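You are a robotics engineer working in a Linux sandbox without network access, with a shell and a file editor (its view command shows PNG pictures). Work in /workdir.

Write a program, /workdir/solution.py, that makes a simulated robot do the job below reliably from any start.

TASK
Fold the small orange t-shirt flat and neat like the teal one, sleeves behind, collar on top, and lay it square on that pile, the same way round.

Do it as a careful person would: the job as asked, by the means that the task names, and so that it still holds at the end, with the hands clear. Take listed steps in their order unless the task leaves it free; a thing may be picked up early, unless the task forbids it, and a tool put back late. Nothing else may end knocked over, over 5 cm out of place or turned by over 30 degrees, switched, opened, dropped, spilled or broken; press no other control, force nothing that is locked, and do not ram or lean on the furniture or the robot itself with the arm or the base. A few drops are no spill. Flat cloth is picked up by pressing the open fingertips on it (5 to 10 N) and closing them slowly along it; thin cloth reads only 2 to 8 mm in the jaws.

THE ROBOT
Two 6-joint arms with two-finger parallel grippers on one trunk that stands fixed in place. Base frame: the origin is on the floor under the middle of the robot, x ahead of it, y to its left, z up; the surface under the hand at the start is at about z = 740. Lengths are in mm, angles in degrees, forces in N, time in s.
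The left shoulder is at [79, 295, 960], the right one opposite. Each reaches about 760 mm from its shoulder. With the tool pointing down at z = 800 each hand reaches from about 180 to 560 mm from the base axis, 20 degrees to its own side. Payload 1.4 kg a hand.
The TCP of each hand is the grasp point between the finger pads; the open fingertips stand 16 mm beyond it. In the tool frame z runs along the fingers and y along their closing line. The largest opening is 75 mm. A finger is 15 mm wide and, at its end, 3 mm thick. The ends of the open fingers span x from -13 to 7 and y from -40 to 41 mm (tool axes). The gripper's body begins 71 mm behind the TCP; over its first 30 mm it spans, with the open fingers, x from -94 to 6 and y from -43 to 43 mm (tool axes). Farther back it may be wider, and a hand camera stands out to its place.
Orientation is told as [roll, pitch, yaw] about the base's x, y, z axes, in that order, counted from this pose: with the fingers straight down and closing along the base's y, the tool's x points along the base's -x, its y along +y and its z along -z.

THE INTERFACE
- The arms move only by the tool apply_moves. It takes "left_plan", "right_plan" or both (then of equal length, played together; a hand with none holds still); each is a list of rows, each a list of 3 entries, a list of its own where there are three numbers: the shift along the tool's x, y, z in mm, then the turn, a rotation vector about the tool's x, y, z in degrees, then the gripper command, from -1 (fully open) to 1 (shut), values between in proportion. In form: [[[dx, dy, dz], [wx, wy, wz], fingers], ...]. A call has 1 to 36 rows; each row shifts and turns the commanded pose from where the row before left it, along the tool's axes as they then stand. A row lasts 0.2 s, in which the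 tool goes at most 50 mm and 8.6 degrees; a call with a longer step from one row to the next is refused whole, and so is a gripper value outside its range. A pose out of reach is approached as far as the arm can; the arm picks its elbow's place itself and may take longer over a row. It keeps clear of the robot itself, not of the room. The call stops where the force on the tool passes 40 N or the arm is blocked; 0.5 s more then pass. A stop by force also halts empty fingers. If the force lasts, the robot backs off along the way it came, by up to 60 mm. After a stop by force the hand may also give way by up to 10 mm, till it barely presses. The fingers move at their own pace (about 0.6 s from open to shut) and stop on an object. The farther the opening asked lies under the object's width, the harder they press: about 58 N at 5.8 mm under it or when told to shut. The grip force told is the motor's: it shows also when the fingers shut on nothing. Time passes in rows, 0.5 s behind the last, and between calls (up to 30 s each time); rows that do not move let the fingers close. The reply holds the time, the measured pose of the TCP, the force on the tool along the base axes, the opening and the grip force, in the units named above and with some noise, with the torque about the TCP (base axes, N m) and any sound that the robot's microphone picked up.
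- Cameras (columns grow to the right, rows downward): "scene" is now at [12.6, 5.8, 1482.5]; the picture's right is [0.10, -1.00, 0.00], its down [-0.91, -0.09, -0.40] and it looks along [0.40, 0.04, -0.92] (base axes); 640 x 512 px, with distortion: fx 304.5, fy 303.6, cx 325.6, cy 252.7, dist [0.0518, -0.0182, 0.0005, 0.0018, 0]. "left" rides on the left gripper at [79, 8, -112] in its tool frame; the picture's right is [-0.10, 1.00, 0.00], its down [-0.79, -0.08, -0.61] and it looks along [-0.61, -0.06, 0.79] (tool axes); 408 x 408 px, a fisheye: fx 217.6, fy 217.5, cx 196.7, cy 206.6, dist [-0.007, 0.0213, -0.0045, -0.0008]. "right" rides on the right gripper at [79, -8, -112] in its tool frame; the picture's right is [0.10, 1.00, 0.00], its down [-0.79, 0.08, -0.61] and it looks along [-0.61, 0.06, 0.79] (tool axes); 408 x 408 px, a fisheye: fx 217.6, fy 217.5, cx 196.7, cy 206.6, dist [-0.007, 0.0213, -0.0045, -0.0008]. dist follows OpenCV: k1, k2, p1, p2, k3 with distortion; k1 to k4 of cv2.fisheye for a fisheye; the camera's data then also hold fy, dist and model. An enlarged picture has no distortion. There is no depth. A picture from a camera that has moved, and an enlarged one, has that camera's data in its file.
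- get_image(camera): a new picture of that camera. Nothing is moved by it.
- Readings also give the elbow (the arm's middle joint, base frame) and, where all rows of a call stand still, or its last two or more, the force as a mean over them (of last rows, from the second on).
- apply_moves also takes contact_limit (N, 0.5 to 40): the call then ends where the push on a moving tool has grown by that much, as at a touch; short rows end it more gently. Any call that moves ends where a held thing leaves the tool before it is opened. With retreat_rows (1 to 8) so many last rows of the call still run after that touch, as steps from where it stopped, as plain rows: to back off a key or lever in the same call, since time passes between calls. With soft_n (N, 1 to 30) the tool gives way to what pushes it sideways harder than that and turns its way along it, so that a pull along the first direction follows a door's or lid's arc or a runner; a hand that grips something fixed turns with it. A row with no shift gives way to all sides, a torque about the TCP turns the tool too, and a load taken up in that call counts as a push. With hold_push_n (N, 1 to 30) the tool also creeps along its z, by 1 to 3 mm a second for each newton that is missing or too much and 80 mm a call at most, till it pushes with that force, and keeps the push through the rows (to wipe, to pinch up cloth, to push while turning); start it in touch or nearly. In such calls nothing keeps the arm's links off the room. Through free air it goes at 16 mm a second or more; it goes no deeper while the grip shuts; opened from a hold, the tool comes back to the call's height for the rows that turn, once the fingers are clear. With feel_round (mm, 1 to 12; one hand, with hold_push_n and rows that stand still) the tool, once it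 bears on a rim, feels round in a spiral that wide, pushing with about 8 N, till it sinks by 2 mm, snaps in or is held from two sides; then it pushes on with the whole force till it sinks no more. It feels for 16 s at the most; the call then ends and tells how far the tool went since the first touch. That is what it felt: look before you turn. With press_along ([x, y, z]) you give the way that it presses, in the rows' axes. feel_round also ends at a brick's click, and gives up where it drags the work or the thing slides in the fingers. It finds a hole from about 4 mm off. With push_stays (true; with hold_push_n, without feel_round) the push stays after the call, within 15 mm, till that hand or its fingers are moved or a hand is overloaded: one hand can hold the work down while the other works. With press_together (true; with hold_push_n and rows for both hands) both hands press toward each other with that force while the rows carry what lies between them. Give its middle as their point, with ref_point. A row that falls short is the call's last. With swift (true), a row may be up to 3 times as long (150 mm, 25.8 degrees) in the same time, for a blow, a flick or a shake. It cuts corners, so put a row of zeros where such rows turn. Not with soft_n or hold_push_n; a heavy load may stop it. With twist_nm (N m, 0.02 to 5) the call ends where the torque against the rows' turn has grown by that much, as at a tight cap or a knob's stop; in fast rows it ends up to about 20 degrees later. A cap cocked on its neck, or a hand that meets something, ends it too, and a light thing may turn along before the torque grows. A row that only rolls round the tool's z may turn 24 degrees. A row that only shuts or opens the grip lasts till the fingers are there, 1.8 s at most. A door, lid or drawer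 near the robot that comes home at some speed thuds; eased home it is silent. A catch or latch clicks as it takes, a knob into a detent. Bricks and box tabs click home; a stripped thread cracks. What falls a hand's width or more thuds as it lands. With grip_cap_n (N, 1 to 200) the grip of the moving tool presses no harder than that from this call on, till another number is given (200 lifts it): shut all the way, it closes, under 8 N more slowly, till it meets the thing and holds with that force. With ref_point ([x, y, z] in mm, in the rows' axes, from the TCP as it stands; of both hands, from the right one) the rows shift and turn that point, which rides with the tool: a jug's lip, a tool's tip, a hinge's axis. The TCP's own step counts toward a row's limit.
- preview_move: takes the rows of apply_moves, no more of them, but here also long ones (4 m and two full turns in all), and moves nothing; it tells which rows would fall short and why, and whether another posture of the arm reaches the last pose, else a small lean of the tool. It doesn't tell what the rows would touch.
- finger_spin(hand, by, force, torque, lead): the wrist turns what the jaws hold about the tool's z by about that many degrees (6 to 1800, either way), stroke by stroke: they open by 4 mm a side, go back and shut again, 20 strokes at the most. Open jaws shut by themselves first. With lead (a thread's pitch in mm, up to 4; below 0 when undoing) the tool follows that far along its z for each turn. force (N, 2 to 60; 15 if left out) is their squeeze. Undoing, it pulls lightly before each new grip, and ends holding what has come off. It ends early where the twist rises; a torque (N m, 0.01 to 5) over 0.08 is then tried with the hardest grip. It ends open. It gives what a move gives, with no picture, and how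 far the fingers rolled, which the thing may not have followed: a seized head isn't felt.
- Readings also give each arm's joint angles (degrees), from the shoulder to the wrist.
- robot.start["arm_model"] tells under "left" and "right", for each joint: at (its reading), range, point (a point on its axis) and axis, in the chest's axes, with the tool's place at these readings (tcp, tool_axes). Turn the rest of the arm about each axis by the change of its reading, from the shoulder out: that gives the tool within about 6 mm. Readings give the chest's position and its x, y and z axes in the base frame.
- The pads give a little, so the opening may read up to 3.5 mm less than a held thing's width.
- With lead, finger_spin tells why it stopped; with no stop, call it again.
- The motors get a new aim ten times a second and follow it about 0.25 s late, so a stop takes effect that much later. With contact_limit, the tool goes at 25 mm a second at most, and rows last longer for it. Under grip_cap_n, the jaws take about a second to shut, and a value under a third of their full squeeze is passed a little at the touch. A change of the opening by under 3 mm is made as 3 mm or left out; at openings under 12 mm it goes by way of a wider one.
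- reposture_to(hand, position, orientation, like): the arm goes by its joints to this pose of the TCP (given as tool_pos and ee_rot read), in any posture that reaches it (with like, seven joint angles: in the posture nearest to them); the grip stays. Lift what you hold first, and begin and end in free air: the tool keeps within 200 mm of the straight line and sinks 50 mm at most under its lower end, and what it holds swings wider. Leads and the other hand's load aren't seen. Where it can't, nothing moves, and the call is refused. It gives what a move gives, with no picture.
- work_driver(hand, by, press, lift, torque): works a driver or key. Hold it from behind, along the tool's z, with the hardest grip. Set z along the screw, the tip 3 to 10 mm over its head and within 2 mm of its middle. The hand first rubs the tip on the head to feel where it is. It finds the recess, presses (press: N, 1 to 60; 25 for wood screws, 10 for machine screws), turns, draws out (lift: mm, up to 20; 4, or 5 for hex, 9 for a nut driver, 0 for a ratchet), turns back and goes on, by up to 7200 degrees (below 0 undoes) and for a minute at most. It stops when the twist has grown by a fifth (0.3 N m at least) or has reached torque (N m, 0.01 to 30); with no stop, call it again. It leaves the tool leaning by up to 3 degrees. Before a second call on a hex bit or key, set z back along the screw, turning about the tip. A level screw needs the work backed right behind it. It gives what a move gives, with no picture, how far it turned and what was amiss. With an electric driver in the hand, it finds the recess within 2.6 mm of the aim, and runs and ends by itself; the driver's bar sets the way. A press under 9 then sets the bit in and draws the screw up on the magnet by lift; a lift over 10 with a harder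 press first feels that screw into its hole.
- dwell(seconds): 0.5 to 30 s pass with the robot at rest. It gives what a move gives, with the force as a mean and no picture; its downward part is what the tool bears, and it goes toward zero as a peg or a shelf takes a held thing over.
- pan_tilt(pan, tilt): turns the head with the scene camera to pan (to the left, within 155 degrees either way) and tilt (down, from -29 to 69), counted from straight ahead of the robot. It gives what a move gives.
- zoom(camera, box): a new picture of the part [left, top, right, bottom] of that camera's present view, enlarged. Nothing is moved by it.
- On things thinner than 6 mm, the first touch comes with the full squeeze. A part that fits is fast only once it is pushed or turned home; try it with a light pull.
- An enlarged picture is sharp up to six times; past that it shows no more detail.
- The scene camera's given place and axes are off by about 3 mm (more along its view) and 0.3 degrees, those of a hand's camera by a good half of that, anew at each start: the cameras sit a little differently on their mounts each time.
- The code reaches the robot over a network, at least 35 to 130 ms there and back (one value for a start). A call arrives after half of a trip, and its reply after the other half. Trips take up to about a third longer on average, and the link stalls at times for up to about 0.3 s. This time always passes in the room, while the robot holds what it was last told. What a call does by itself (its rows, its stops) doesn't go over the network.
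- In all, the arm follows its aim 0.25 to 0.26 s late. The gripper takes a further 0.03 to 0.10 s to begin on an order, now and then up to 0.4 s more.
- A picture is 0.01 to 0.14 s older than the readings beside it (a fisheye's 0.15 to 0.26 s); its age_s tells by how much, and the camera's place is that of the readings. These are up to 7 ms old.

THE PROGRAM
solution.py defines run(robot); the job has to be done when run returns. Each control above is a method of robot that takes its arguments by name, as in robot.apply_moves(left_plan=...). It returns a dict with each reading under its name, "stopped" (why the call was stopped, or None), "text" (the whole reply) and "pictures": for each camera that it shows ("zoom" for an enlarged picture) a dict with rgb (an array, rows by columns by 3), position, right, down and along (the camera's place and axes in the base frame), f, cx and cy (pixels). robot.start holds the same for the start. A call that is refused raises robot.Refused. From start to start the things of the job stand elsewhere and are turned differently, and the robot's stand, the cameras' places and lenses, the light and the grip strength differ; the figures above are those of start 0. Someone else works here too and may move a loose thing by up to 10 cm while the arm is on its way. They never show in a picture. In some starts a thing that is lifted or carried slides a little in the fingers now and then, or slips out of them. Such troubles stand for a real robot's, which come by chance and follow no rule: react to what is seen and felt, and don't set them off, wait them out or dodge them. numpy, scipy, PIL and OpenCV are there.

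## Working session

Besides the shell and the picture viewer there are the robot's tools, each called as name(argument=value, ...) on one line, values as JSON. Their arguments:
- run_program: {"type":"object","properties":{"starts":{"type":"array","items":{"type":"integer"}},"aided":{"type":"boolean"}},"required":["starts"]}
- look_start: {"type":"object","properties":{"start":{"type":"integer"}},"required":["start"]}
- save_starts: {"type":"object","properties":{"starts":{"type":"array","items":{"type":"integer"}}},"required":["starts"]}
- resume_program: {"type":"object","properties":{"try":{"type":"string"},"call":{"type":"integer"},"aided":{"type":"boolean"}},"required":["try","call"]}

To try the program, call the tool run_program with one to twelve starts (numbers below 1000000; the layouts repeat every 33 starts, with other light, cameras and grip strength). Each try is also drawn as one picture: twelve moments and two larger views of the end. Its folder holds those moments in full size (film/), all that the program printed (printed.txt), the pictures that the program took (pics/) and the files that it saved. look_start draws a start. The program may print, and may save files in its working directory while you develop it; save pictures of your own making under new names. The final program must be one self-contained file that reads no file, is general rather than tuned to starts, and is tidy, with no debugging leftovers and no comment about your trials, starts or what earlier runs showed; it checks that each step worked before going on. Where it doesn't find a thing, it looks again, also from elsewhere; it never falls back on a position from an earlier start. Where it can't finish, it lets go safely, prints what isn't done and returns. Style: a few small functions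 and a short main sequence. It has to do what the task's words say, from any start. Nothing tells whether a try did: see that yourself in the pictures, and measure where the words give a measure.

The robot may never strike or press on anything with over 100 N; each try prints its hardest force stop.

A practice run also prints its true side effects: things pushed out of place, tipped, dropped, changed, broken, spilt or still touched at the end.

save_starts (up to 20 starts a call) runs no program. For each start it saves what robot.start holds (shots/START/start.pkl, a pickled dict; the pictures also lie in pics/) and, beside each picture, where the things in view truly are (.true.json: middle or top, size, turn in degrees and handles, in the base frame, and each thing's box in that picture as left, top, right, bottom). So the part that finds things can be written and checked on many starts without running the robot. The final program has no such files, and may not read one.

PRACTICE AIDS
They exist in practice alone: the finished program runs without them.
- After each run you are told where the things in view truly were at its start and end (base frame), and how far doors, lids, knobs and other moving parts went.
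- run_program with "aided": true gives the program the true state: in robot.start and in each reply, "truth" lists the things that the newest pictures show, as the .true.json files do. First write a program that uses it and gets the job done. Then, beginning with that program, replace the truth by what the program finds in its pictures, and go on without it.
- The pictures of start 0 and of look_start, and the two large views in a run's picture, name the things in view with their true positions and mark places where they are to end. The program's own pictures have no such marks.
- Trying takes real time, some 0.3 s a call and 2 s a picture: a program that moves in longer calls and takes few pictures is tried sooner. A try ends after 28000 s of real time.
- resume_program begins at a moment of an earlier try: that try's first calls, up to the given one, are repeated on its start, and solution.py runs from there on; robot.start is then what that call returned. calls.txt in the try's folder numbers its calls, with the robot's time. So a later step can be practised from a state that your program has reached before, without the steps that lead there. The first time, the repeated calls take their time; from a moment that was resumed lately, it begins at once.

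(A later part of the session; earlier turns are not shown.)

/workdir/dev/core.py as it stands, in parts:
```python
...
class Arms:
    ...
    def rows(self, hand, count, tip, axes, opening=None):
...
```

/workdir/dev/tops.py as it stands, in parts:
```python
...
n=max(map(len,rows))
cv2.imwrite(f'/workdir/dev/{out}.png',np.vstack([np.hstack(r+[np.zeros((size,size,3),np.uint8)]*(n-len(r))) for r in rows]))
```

```bash
cd /workdir; for s in 0 7; do echo "== $s"; cat runs/011_start$s/log.txt | cut -c1-230; done; for s in 1 9 15 48 18 51 17 19; do echo "== $s $(head -2 runs/011_start$s/log.txt | tr '\n' ' ')"; grep -e "^down" -e "^under" -e "^shut" -e "!!" -e stopped -e final runs/011_start$s/log.txt | sed 's/| l[^|]*//; s/t=[^ ]*//' | cut -c1-150 | tr '\n' ';'; echo; done; cd dev; cat > sel.py <<'EOF'
# usage: sel.py out run starts size expr ; expr picks from Z (zooms), L, R (hand pics)
import cv2,glob,numpy as np,os,sys
out,run,starts,size,expr=sys.argv[1:6]; size=int(size); rows=[]
for s in starts.split(','):
    fs=sorted(glob.glob(f'/workdir/runs/{run}_start{s}/pics/*.png'))
    Z=[f for f in fs if 'zoom' in f]; L=[f for f in fs if 'left' in f]; R=[f for f in fs if 'right' in f]; S=[f for f in fs if 'scene' in f]
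    t=[]
    for f in eval(expr):
        im=cv2.imread(f)
        if 'left' in f or 'right' in f: im=im[30:330,50:350]
        h,w=im.shape[:2]; m=max(h,w); c=np.zeros((m,m,3),np.uint8); c[:h,:w]=im
        im=cv2.resize(c,(size,size),interpolation=cv2.INTER_AREA); cv2.putText(im,f'{s} '+os.path.basename(f)[:-4],(3,14),0,0.45,(255,255,255),1); t.append(im)
    rows.append(t)
if len(sys.argv)>6:
    n=int(sys.argv[6]); t=sum(rows,[]); rows=[t[i:i+n] for i in range(0,len(t),n)]
n=max(map(len,rows))
cv2.imwrite(f'/workdir/dev/{out}.png',np.vstack([np.hstack(r+[np.zeros((size,size,3),np.uint8)]*(n-len(r))) for r in rows]))
EOF
python3 sel.py a 011 7,48,51,17 270 "Z[5:6]+Z[7:8]+Z[-5:]"; python3 sel.py b 011 0,1,9,15,18,19 230 "Z[5:6]+Z[7:8]+R[-5:-3]" 8
```

```text
== 0
{'comb': 24}
gap 2.4758662923831976
turned frame [ 518. -174.] 96.4 v+ [166. 163.] v- [-164. -163.] ext [   2. -256.] [448. 255.]
pressed {'right': [1.0, 4.0], 'left': [4.0, 0.0]} t=32/138 | l [260 131 742] e[ 2 -2 12] F[-1  0 13] w33.0 | r [ 378 -177  743] e[ 3  3 13] F[-3 -1  8] w33.0
pressed {'right': [0.0, 3.0], 'left': [0.0, 2.0]} t=36/166 | l [263 131 742] e[ 1 -2 12] F[-2  0 13] w33.0 | r [ 380 -174  744] e[ 4  2 13] F[-2  0  7] w33.0
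lifted t=40/221 | l [261 134 755] e[-1  1 -3] F[ 1 -1 -2] w3.0 | r [ 372 -179  752] e[-3 -3 -6] F[ 2  0 -2] w3.0
swept t=45/335 | l [553 161 758] e[ 0 -2  4] F[-4  2  0] w14.0 | r [ 472 -162  758] e[1 2 4] F[-2  0  1] w14.0
near frame [ 500. -178.] 95.3 v+ [87. 87.] v- [-161. -158.] ext [  -2. -250.] [448.  88.]
slid frame [ 330. -182.] 90.1 v+ [86. 87.] v- [-163. -159.] ext [  -2. -251.] [448.  87.]
pressed {'right': [5.0, 1.0], 'left': [4.0, -4.0]} t=77/474 | l [549 147 741] e[ 5  1 18] F[-2  1  6] w33.0 | r [ 469 -165  744] e[ 5  3 16] F[-2  0  6] w33.0
pressed {'right': [-1.0, -1.0], 'left': [0.0, -2.0]} t=81/518 | l [552 144 741] e[ 5  2 19] F[-1  1  5] w33.0 | r [ 473 -165  743] e[ 4  3 17] F[-2  1  6] w33.0
lifted t=85/557 | l [542 145 745] e[ -6   3 -13] F[-2  1 -1] w2.5 | r [ 467 -169  750] e[-2 -1 -8] F[ 2  0 -1] w3.5
swept t=95/653 | l [279 144 756] e[ 0  0 -2] F[ 2 -1 -1] w13.5 | r [ 397 -166  751] e[ 2 -1 -3] F[2 0 0] w14.5
strip frame [ 343. -187.] 89.9 v+ [88. 91.] v- [-88. -90.] ext [  1. -91.] [445.  91.]
pressed {'left': None, 'right': [3.0, -4.0]} t=110/706 | l [ 410 -175  748] e[10 -6 20] F[-3  4  4] w31.5 | r [ 287 -164  749] e[ 9  6 12] F[-2 -3 13] w32.2
pressed {'right': [3.0, -5.0]} t=113/748 | l [ 411 -175  748] e[10 -6 20] F[0 2 4] w31.5 | r [ 288 -167  750] e[ 7  7 12] F[-3 -2 14] w32.2
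pressed {'right': [1.0, -2.0]} t=115/786 | l [ 411 -175  748] e[10 -6 20] F[-1  1  4] w31.5 | r [ 289 -173  749] e[ 5  6 11] F[-4 -2 13] w32.5
lifted t=119/833 | l [ 405 -170  750] e[ 4 -1 -8] F[-1  1  0] w3.8 | r [ 280 -177  755] e[-3  2 -3] F[ 0 -1 -1] w2.0
over t=124/904 | l [415 210 767] e[4 0 3] F[-2  0  1] w3.8 | r [290 213 769] e[0 0 5] F[0 0 1] w2.0
  stopped: None ['left hand out of reach, approached as far as the arm can: row 3 (row 3: the arm would meet the other arm; short by 14.0 mm and 6.0 degrees)']
comb t=127/942 | l [403 181 805] e[0 0 0] F[-2  1  0] w0.0 | r [297 173 802] e[0 0 0] F[-1 -1  0] w0.0
  stopped: None ['left hand out of reach, approached as far as the arm can: row 1 (row 1: the arm would meet the other arm; short by 8.0 mm and 2.0 degrees)']
combed t=128/947 | l [406 184 805] e[0 0 0] F[2 0 1] w0.0 | r [299 176 803] e[0 0 0] F[-3 -4 -1] w0.0
  stopped: None ['right hand out of reach, approached as far as the arm can: row 1 (row 1: the arm would meet the other arm; short by 12.0 mm and 0.0 degrees)']
  stopped: None ['right hand out of reach, approached as far as the arm can: row 1 (row 1: the arm would meet the other arm; short by 31.0 mm and 4.0 degrees)']
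pile [ 444. -382.  740.] 25.0 [218. 190.]
pack frame [ 259. -178.] 83.0 v+ [34. 56.] v- [-112.  -17.] ext [214. -94.] [430.  55.]
  stopped: None ['left hand out of reach, approached as far as the arm can: row 1 (row 1: the arm would meet the other arm; short by 21.0 mm and 7.0 degrees)']
  stopped: None ['left hand out of reach, approached as far as the arm can: row 1 (row 1: the arm would meet the other arm; short by 21.0 mm and 7.0 degrees)']
down 7 t=139/971 | l [332 177 752] e[ 1 -1 10] F[1 1 2] w0.0 | r [314  36 770] e[  2 -10  19] F[-2 -7 12] w55.0
  stopped: stopped in row 7 (right hand): the force on the tool passed its limit at 40 N (the readings are from after the stop); th []
under t=141/984 | l [332 177 752] e[ 1 -1 10] F[1 0 0] w0.0 | r [318  42 772] e[0 0 0] F[2 0 1] w55.2
shut t=144/1011 | l [332 177 752] e[ 1 -1 10] F[ 1 -1  1] w0.0 | r [316  41 771] e[-1 -1 -1] F[0 0 0] w0.0
hang t=151/1030 | r [ 308 -129 1002] e[-2  1  0] F[-2  1 -2] w0.0
above t=156/1035 | r [ 308 -443 1003] e[-1  2  1] F[-2  1 -1] w0.0
half t=158/1039 | r [ 418 -392  905] e[-1  1  2] F[-3  2 -1] w0.0
laid t=159/1042 | r [ 527 -343  808] e[-1 -3  4] F[2 1 0] w0.0
free t=162/1047 | r [ 547 -331  828] e[-3 -3 -6] F[ 6 -1  1] w44.8
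final [114. 521.] -22.7 [182. 204.]
== 7
{}
gap 2.2049953920104937
turned frame [ 521. -169.] 94.8 v+ [167. 164.] v- [-164. -164.] ext [   2. -258.] [449. 257.]
pressed {'right': [-4.0, 2.0], 'left': [-10.0, -8.0]} t=32/136 | l [269 141 741] e[ 2 -3 12] F[-2  0 11] w33.1 | r [ 379 -167  744] e[ 4  3 14] F[-2  0  8] w32.9
pressed {'right': [-3.0, 3.0], 'left': [-4.0, 2.0]} t=36/166 | l [261 132 742] e[ 4 -4 12] F[-1  0 12] w33.1 | r [ 376 -167  744] e[ 6  2 14] F[-2  0  8] w32.9
pressed {'right': [-2.0, 1.0], 'left': [-1.0, -1.0]} t=39/213 | l [257 136 742] e[ 4 -2 12] F[-2  0 12] w33.1 | r [ 374 -165  744] e[ 7  1 14] F[-2 -1  7] w32.9
lifted t=43/266 | l [254 141 754] e[ 0  2 -4] F[ 1 -1 -1] w2.7 | r [ 366 -169  753] e[-2 -4 -5] F[1 1 0] w3.8
swept t=48/345 | l [554 158 759] e[ 2 -3  5] F[-4  2  0] w13.9 | r [ 471 -156  758] e[2 1 4] F[-2 -2  0] w13.9
near frame [ 504. -171.] 94.6 v+ [86. 88.] v- [-162. -158.] ext [  -3. -253.] [447.  89.]
slid frame [ 331. -178.] 90.1 v+ [88. 86.] v- [-162. -157.] ext [  -3. -252.] [450.  88.]
pressed {'right': [-5.0, 0.0], 'left': [-4.0, -5.0]} t=80/483 | l [553 150 743] e[ 6 -1 19] F[-2  0  5] w33.1 | r [ 470 -161  744] e[ 5  3 17] F[-1  0  6] w32.9
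pressed {'right': [-3.0, 1.0], 'left': [3.0, -1.0]} t=83/518 | l [548 146 744] e[ 5 -1 17] F[0 0 4] w33.1 | r [ 465 -162  744] e[ 5  2 15] F[-1  1  5] w32.9
lifted t=87/552 | l [538 147 747] e[ -5   1 -11] F[ 4  0 -1] w2.3 | r [ 458 -167  750] e[-2 -3 -8] F[ 2  2 -1] w3.6
swept t=97/640 | l [275 146 756] e[ 0  0 -2] F[ 2  0 -2] w14.2 | r [ 387 -165  753] e[ 3 -3 -1] F[2 0 0] w13.7
strip frame [ 344. -182.] 89.4 v+ [89. 92.] v- [-88. -91.] ext [ -2. -92.] [446.  92.]
pressed {'left': [-16.0, -13.0], 'right': [-2.0, -9.0]} t=111/683 | l [ 409 -168  759] e[ 5 -7 21] F[-2  2  4] w32.3 | r [ 287 -160  750] e[ 9  5 12] F[-1 -2 13] w31.5
pressed {'left': [-16.0, -16.0], 'right': [-11.0, -10.0]} t=114/710 | l [ 397 -182  760] e[10 -7 22] F[0 0 3] w32.3 | r [ 283 -166  750] e[ 7  7 12] F[-3 -2 14] w31.5
pressed {'left': [-15.0, -20.0], 'right': [-15.0, -9.0]} t=117/745 | l [ 379 -198  760] e[ 8 -7 22] F[0 2 4] w32.5 | r [ 271 -177  750] e[ 7  7 12] F[-4 -4 14] w31.5
lifted t=120/793 | l [ 377 -199  761] e[ 6 -9  3] F[ 2 -3  1] w2.3 | r [ 265 -182  757] e[ 0  2 -1] F[ 0 -1 -2] w1.9
over t=125/868 | l [386 185 767] e[ 4 -1  3] F[-1 -1  1] w2.3 | r [277 211 770] e[ 2 -1  6] F[ 0 -1  1] w1.9
pile [ 417. -400.  740.] 11.1 [219. 189.]
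pack frame [ 332. -191.] 87.1 v+ [98. 98.] v- [ -92. -104.] ext [ 216. -104.] [429. 103.]
down 7 t=149/969 | l [352 153 751] e[ 3 -2  9] F[-1 -1  5] w0.0 | r [340  24 770] e[ 1  1 19] F[-2 -6  9] w54.7
under t=151/987 | l [352 153 751] e[ 3 -2  9] F[-1 -1  6] w0.0 | r [341  60 776] e[ 1 -1  4] F[-1 -1  1] w54.9
shut t=155/1033 | l [352 153 751] e[ 3 -2  9] F[-1 -1  7] w0.0 | r [343  60 775] e[2 0 3] F[-1  0  1] w4.8
hang t=163/1134 | r [ 310 -127  999] e[ 0  3 -3] F[ 0 -1 -3] w4.6
above t=168/1159 | r [ 268 -428 1002] e[-2  1  0] F[-1  2 -3] w4.4
half t=170/1171 | r [ 391 -403  906] e[2 0 3] F[-4  1  0] w4.4
laid t=172/1185 | r [ 507 -383  809] e[-2 -4  5] F[-5  1  0] w4.4
free t=174/1202 | r [ 534 -378  836] e[ 1 -4  2] F[3 0 0] w44.5
final [12. 27.] -6.9 [250. 244.]
== 1 {'comb': 30} gap 3.029594150127892 
  stopped: None ['left hand out of reach, approached as far as the arm can: row 3 (row 3: the arm would meet the other arm; short by 16.0 mm and 7.0 d;  stopped: None ['left hand out of reach, approached as far as the arm can: row 1 (row 1: the arm would meet the other arm; short by 12.0 mm and 5.0 d;  stopped: None ['right hand out of reach, approached as far as the arm can: row 1 (row 1: the arm would meet the other arm; short by 42.0 mm and 5.0 ;  stopped: None ['left hand out of reach, approached as far as the arm can: row 1 (row 1: the arm would meet the other arm; short by 16.0 mm and 7.0 d;  stopped: None ['left hand out of reach, approached as far as the arm can: row 1 (row 1: the arm would meet the other arm; short by 25.0 mm and 7.0 d;  stopped: None ['right hand out of reach, approached as far as the arm can: row 1 (row 1: the arm would meet the other arm; short by 12.0 mm and 7.0 ;  stopped: None ['right hand out of reach, approached as far as the arm can: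 row 1 (row 1: the arm would meet the other arm; short by 12.0 mm and 8.0 ;  stopped: None ['left hand out of reach, approached as far as the arm can: row 1 (row 1: the arm would meet the other arm; short by 6.0 mm and 1.0 de;down 61  | r [305 175 825] e[0 0 0] F[ 1  0 -1] w55.2;  stopped: None ['right hand out of reach, approached as far as the arm can: row 1 (row 1: the arm would meet the other arm; short by 8.0 mm and 5.0 d;under  | r [305 175 825] e[0 0 0] F[1 2 0] w55.2;shut  | r [305 175 826] e[ 0 -1  1] F[ 0 -1  0] w0.0;  stopped: None ['left hand out of reach, approached as far as the arm can: row 1 (row 1: the arm would meet the other arm; short by 7.0 mm and 0.0 de;final [ 46. 539.] -8.8 [182. 209.];
== 9 {'comb': 18} gap 3.7747654039393006 
  stopped: stopped in row 3 (left hand): the arm was blocked (arm near the other arm); the commanded pose is now the measured one ['left hand out of r;  stopped: None ['left hand out of reach, approached as far as the arm can: row 3 (row 3: the arm would meet the other arm; short by 11.0 mm and 4.0 d;  stopped: None ['right hand out of reach, approached as far as the arm can: row 2 (row 2: the arm would meet the other arm; short by 14.0 mm and 0.0 ;  stopped: None ['left hand out of reach, approached as far as the arm can: row 1 (row 1: the arm would meet the other arm; short by 7.0 mm and 2.0 de;  stopped: None ['left hand out of reach, approached as far as the arm can: row 1 (row 1: the arm would meet the other arm; short by 24.0 mm and 7.0 d;  stopped: None ['left hand out of reach, approached as far as the arm can: row 1 (row 1: the arm would meet the other arm; short by 24.0 mm and 7.0 d;  stopped: None ['right hand out of reach, approached as far as the arm can: row 1 (row 1: the arm would meet the other arm; short by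 13.0 mm and 8.0 ;  stopped: None ['right hand out of reach, approached as far as the arm can: row 1 (row 1: the arm would meet the other arm; short by 11.0 mm and 8.0 ;  stopped: None ['left hand out of reach, approached as far as the arm can: row 1 (row 1: the arm would meet the other arm; short by 7.0 mm and 2.0 de;down 32  | r [302 223 795] e[0 0 0] F[-1 -1 -1] w54.4;  stopped: None ['right hand out of reach, approached as far as the arm can: row 1 (row 1: the arm would meet the other arm; short by 8.0 mm and 5.0 d;under  | r [302 223 795] e[0 0 0] F[ 0 -1  0] w54.4;shut  | r [302 223 797] e[0 0 2] F[1 1 0] w0.0;  stopped: None ['left hand out of reach, approached as far as the arm can: row 1 (row 1: the arm would meet the other arm; short by 15.0 mm and 5.0 d;  stopped: None ['right hand out of reach, approached as far as the arm can: row 1 (row 1: the arm would meet the other arm; short by 20.0 mm and 0.0 ;  stopped: None ['right hand out of reach, approached as far as the arm can: row 1 (row 1: the arm would meet the other arm; short by 22.0 mm and 8.0 ;  stopped: None ['right hand out of reach, approached as far as the arm can: row 10 (row 10: joint 6 at its end (1 is at the shoulder); short by 15.0 ;  stopped: None ['right hand out of reach, approached as far as the arm can: row 1 (row 1: joint 6 at its end (1 is at the shoulder); short by 25.0 mm;  stopped: None ['right hand out of reach, approached as far as the arm can: row 1 (row 1: joint 6 at its end (1 is at the shoulder); short by 10.0 mm;final [-97. 463.] 9.8 [174. 201.];
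== 15 {'comb': 24, 'spread': 0} gap 3.045435276886787 
  stopped: None ['left hand out of reach, approached as far as the arm can: row 3 (row 3: the arm would meet the other arm; short by 14.0 mm and 6.0 d;  stopped: None ['left hand out of reach, approached as far as the arm can: row 1 (row 1: the arm would meet the other arm; short by 4.0 mm and 1.0 de;  stopped: None ['right hand out of reach, approached as far as the arm can: row 1 (row 1: the arm would meet the other arm; short by 12.0 mm and 0.0 ;  stopped: None ['right hand out of reach, approached as far as the arm can: row 1 (row 1: the arm would meet the other arm; short by 27.0 mm and 3.0 ;  stopped: None ['left hand out of reach, approached as far as the arm can: row 1 (row 1: the arm would meet the other arm; short by 20.0 mm and 7.0 d;  stopped: None ['left hand out of reach, approached as far as the arm can: row 1 (row 1: the arm would meet the other arm; short by 27.0 mm and 8.0 d;  stopped: None ['right hand out of reach, approached as far as the arm can: row 1 (row 1: the arm would meet the other arm; short by 9.0 mm and 8.0 d;  stopped: None ['right hand out of reach, approached as far as the arm can: row 1 (row 1: the arm would meet the other arm; short by 8.0 mm and 8.0 d;  stopped: None ['left hand out of reach, approached as far as the arm can: row 1 (row 1: the arm would meet the other arm; short by 9.0 mm and 2.0 de;down 39  | r [313 187 802] e[0 0 0] F[0 0 0] w55.3;  stopped: None ['right hand out of reach, approached as far as the arm can: row 1 (row 1: the arm would meet the other arm; short by 7.0 mm and 8.0 d;under  | r [313 187 802] e[0 0 0] F[-1  0 -1] w55.3;shut  | r [313 187 802] e[1 0 0] F[ 0 -1  0] w0.0;  stopped: None ['left hand out of reach, approached as far as the arm can: row 1 (row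 1: the arm would meet the other arm; short by 8.0 mm and 3.0 de;  stopped: None ['right hand out of reach, approached as far as the arm can: row 1 (row 1: the arm would meet the other arm; short by 15.0 mm and 0.0 ;final [-99. 517.] -17.1 [187. 201.];
== 48 {'depth': 25} gap 2.59372283605907 
down -5  | r [344  61 759] e[-1  1  7] F[-2 -2  3] w54.6;under  | r [346 108 765] e[1 1 5] F[-1 -1  0] w54.8;shut  | r [346 108 763] e[1 1 3] F[0 0 1] w4.8;final [14. -4.] -2.4 [246. 216.];
== 18 {'comb': 24, 'depth': 25} gap 2.4894427290665178 
  stopped: None ['left hand out of reach, approached as far as the arm can: row 3 (row 3: the arm would meet the other arm; short by 11.0 mm and 5.0 d;  stopped: None ['left hand out of reach, approached as far as the arm can: row 1 (row 1: the arm would meet the other arm; short by 5.0 mm and 1.0 de;  stopped: None ['right hand out of reach, approached as far as the arm can: row 1 (row 1: the arm would meet the other arm; short by 39.0 mm and 5.0 ;  stopped: None ['left hand out of reach, approached as far as the arm can: row 1 (row 1: the arm would meet the other arm; short by 21.0 mm and 6.0 d;  stopped: None ['left hand out of reach, approached as far as the arm can: row 1 (row 1: the arm would meet the other arm; short by 26.0 mm and 7.0 d;  stopped: None ['right hand out of reach, approached as far as the arm can: row 1 (row 1: the arm would meet the other arm; short by 10.0 mm and 8.0 ;  stopped: None ['right hand out of reach, approached as far as the arm can: row 1 (row 1: the arm would meet the other arm; short by 9.0 mm and 7.0 d;  stopped: stopped in row 2 (left hand): the arm was blocked (arm near the other arm); the commanded pose is now the measured one [];down 60  | r [285 214 824] e[0 0 0] F[-1 -1  0] w54.4;  stopped: None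 ['right hand out of reach, approached as far as the arm can: row 2 (row 2: the arm would meet the other arm; short by 8.0 mm and 7.0 d;under  | r [283 204 813] e[0 0 0] F[ 0  2 -1] w54.4;shut  | r [283 205 817] e[1 1 4] F[ 1  2 -1] w0.0;  stopped: None ['right hand out of reach, approached as far as the arm can: row 10 (row 10: joint 6 at its end (1 is at the shoulder); short by 5.0 m;  stopped: None ['right hand out of reach, approached as far as the arm can: row 1 (row 1: joint 6 at its end (1 is at the shoulder); short by 11.0 mm;  stopped: None ['right hand out of reach, approached as far as the arm can: row 1 (row 1: joint 6 at its end (1 is at the shoulder); short by 14.0 mm;  stopped: None ['right hand out of reach, approached as far as the arm can: row 1 (row 1: joint 6 at its end (1 is at the shoulder); short by 10.0 mm;final [-112.  465.] 7.0 [181. 208.];
== 51 {'comb': 30, 'depth': 5} gap 3.421410358479875 
  !! off left [300. 207. 733.] [34. -7. 10.] ["left joints allow a turn about the tool's z of: [130.0, -120.0]", "right joints allow a turn about the ;  !! off left [266. 214. 733.] [ 38. -11.  10.] ["left joints allow a turn about the tool's z of: [130.0, -120.0]", "right joints allow a turn about t;  stopped: None ['right hand out of reach, approached as far as the arm can: row 12 (row 12: the arm would meet the other arm; short by 22.0 mm and 0.;  stopped: None ['left hand out of reach, approached as far as the arm can: row 2 (row 2: the arm would meet the other arm; short by 4.0 mm and 1.0 de;  stopped: None ['left hand out of reach, approached as far as the arm can: row 1 (row 1: the arm would meet the other arm; short by 7.0 mm and 1.0 de;down -2  | r [336  48 762] e[ 1  3 10] F[-2 -4  6] w55.0;under  | r [335  73 765] e[-1  2  1] F[-1 -2  2] w55.2;shut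  | r [335  74 765] e[-1  2  1] F[-1 -1  0] w4.3;final [-28.  -1.] 19.6 [280. 228.];
== 17 {'comb': 18, 'drag': 80} gap 3.117985354633823 
  stopped: None ['left hand out of reach, approached as far as the arm can: row 3 (row 3: the arm would meet the other arm; short by 15.0 mm and 7.0 d;  stopped: None ['left hand out of reach, approached as far as the arm can: row 1 (row 1: the arm would meet the other arm; short by 11.0 mm and 4.0 d;  stopped: None ['right hand out of reach, approached as far as the arm can: row 2 (row 2: the arm would meet the other arm; short by 10.0 mm and 0.0 ;  stopped: None ['right hand out of reach, approached as far as the arm can: row 1 (row 1: the arm would meet the other arm; short by 29.0 mm and 4.0 ;  stopped: None ['left hand out of reach, approached as far as the arm can: row 1 (row 1: the arm would meet the other arm; short by 18.0 mm and 8.0 d;  stopped: None ['left hand out of reach, approached as far as the arm can: row 1 (row 1: the arm would meet the other arm; short by 23.0 mm and 8.0 d;  stopped: stopped in row 3 (right hand): the arm was blocked; the commanded pose is now the measured one [];down 11  | r [322  65 775] e[ 1  2 23] F[-2 -8 10] w54.5;under  | r [328  99 781] e[2 0 5] F[-1 -1  0] w54.8;shut  | r [328 100 780] e[2 1 3] F[ 0 -1  0] w5.8;final [-8.  7.] -22.3 [244. 212.];
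== 19 {'comb': 24, 'drag': 0} gap 4.3904334222049295 
  stopped: None ['left hand out of reach, approached as far as the arm can: row 3 (row 3: the arm would meet the other arm; short by 13.0 mm and 6.0 d;  stopped: None ['left hand out of reach, approached as far as the arm can: row 1 (row 1: the arm would meet the other arm; short by 13.0 mm and 4.0 d;  stopped: None ['right hand out of reach, approached as far as the arm can: row 2 (row 2: the arm would meet the other arm; short by 11.0 mm and 0.0 ;  stopped: None ['left hand out of reach, approached as far as the arm can: row 1 (row 1: the arm would meet the other arm; short by 6.0 mm and 2.0 de;  stopped: None ['left hand out of reach, approached as far as the arm can: row 1 (row 1: the arm would meet the other arm; short by 21.0 mm and 8.0 d;  stopped: None ['left hand out of reach, approached as far as the arm can: row 1 (row 1: the arm would meet the other arm; short by 25.0 mm and 8.0 d;  stopped: None ['right hand out of reach, approached as far as the arm can: row 1 (row 1: the arm would meet the other arm; short by 9.0 mm and 8.0 d;  stopped: None ['right hand out of reach, approached as far as the arm can: row 1 (row 1: the arm would meet the other arm; short by 10.0 mm and 8.0 ;  stopped: None ['left hand out of reach, approached as far as the arm can: row 1 (row 1: the arm would meet the other arm; short by 8.0 mm and 2.0 de;down 52  | r [315 184 815] e[0 0 0] F[ 1  1 -1] w54.5;  stopped: None ['right hand out of reach, approached as far as the arm can: row 1 (row 1: the arm would meet the other arm; short by 8.0 mm and 8.0 d;under  | r [315 184 815] e[0 0 0] F[1 2 0] w54.5;shut  | r [315 184 816] e[0 0 0] F[1 1 0] w0.0;  stopped: None ['left hand out of reach, approached as far as the arm can: row 1 (row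 1: the arm would meet the other arm; short by 22.0 mm and 7.0 d;  stopped: None ['right hand out of reach, approached as far as the arm can: row 1 (row 1: the arm would meet the other arm; short by 10.0 mm and 0.0 ;  stopped: None ['right hand out of reach, approached as far as the arm can: row 1 (row 1: the arm would meet the other arm; short by 8.0 mm and 3.0 d;final [225. 482.] -26.9 [188. 200.];
```

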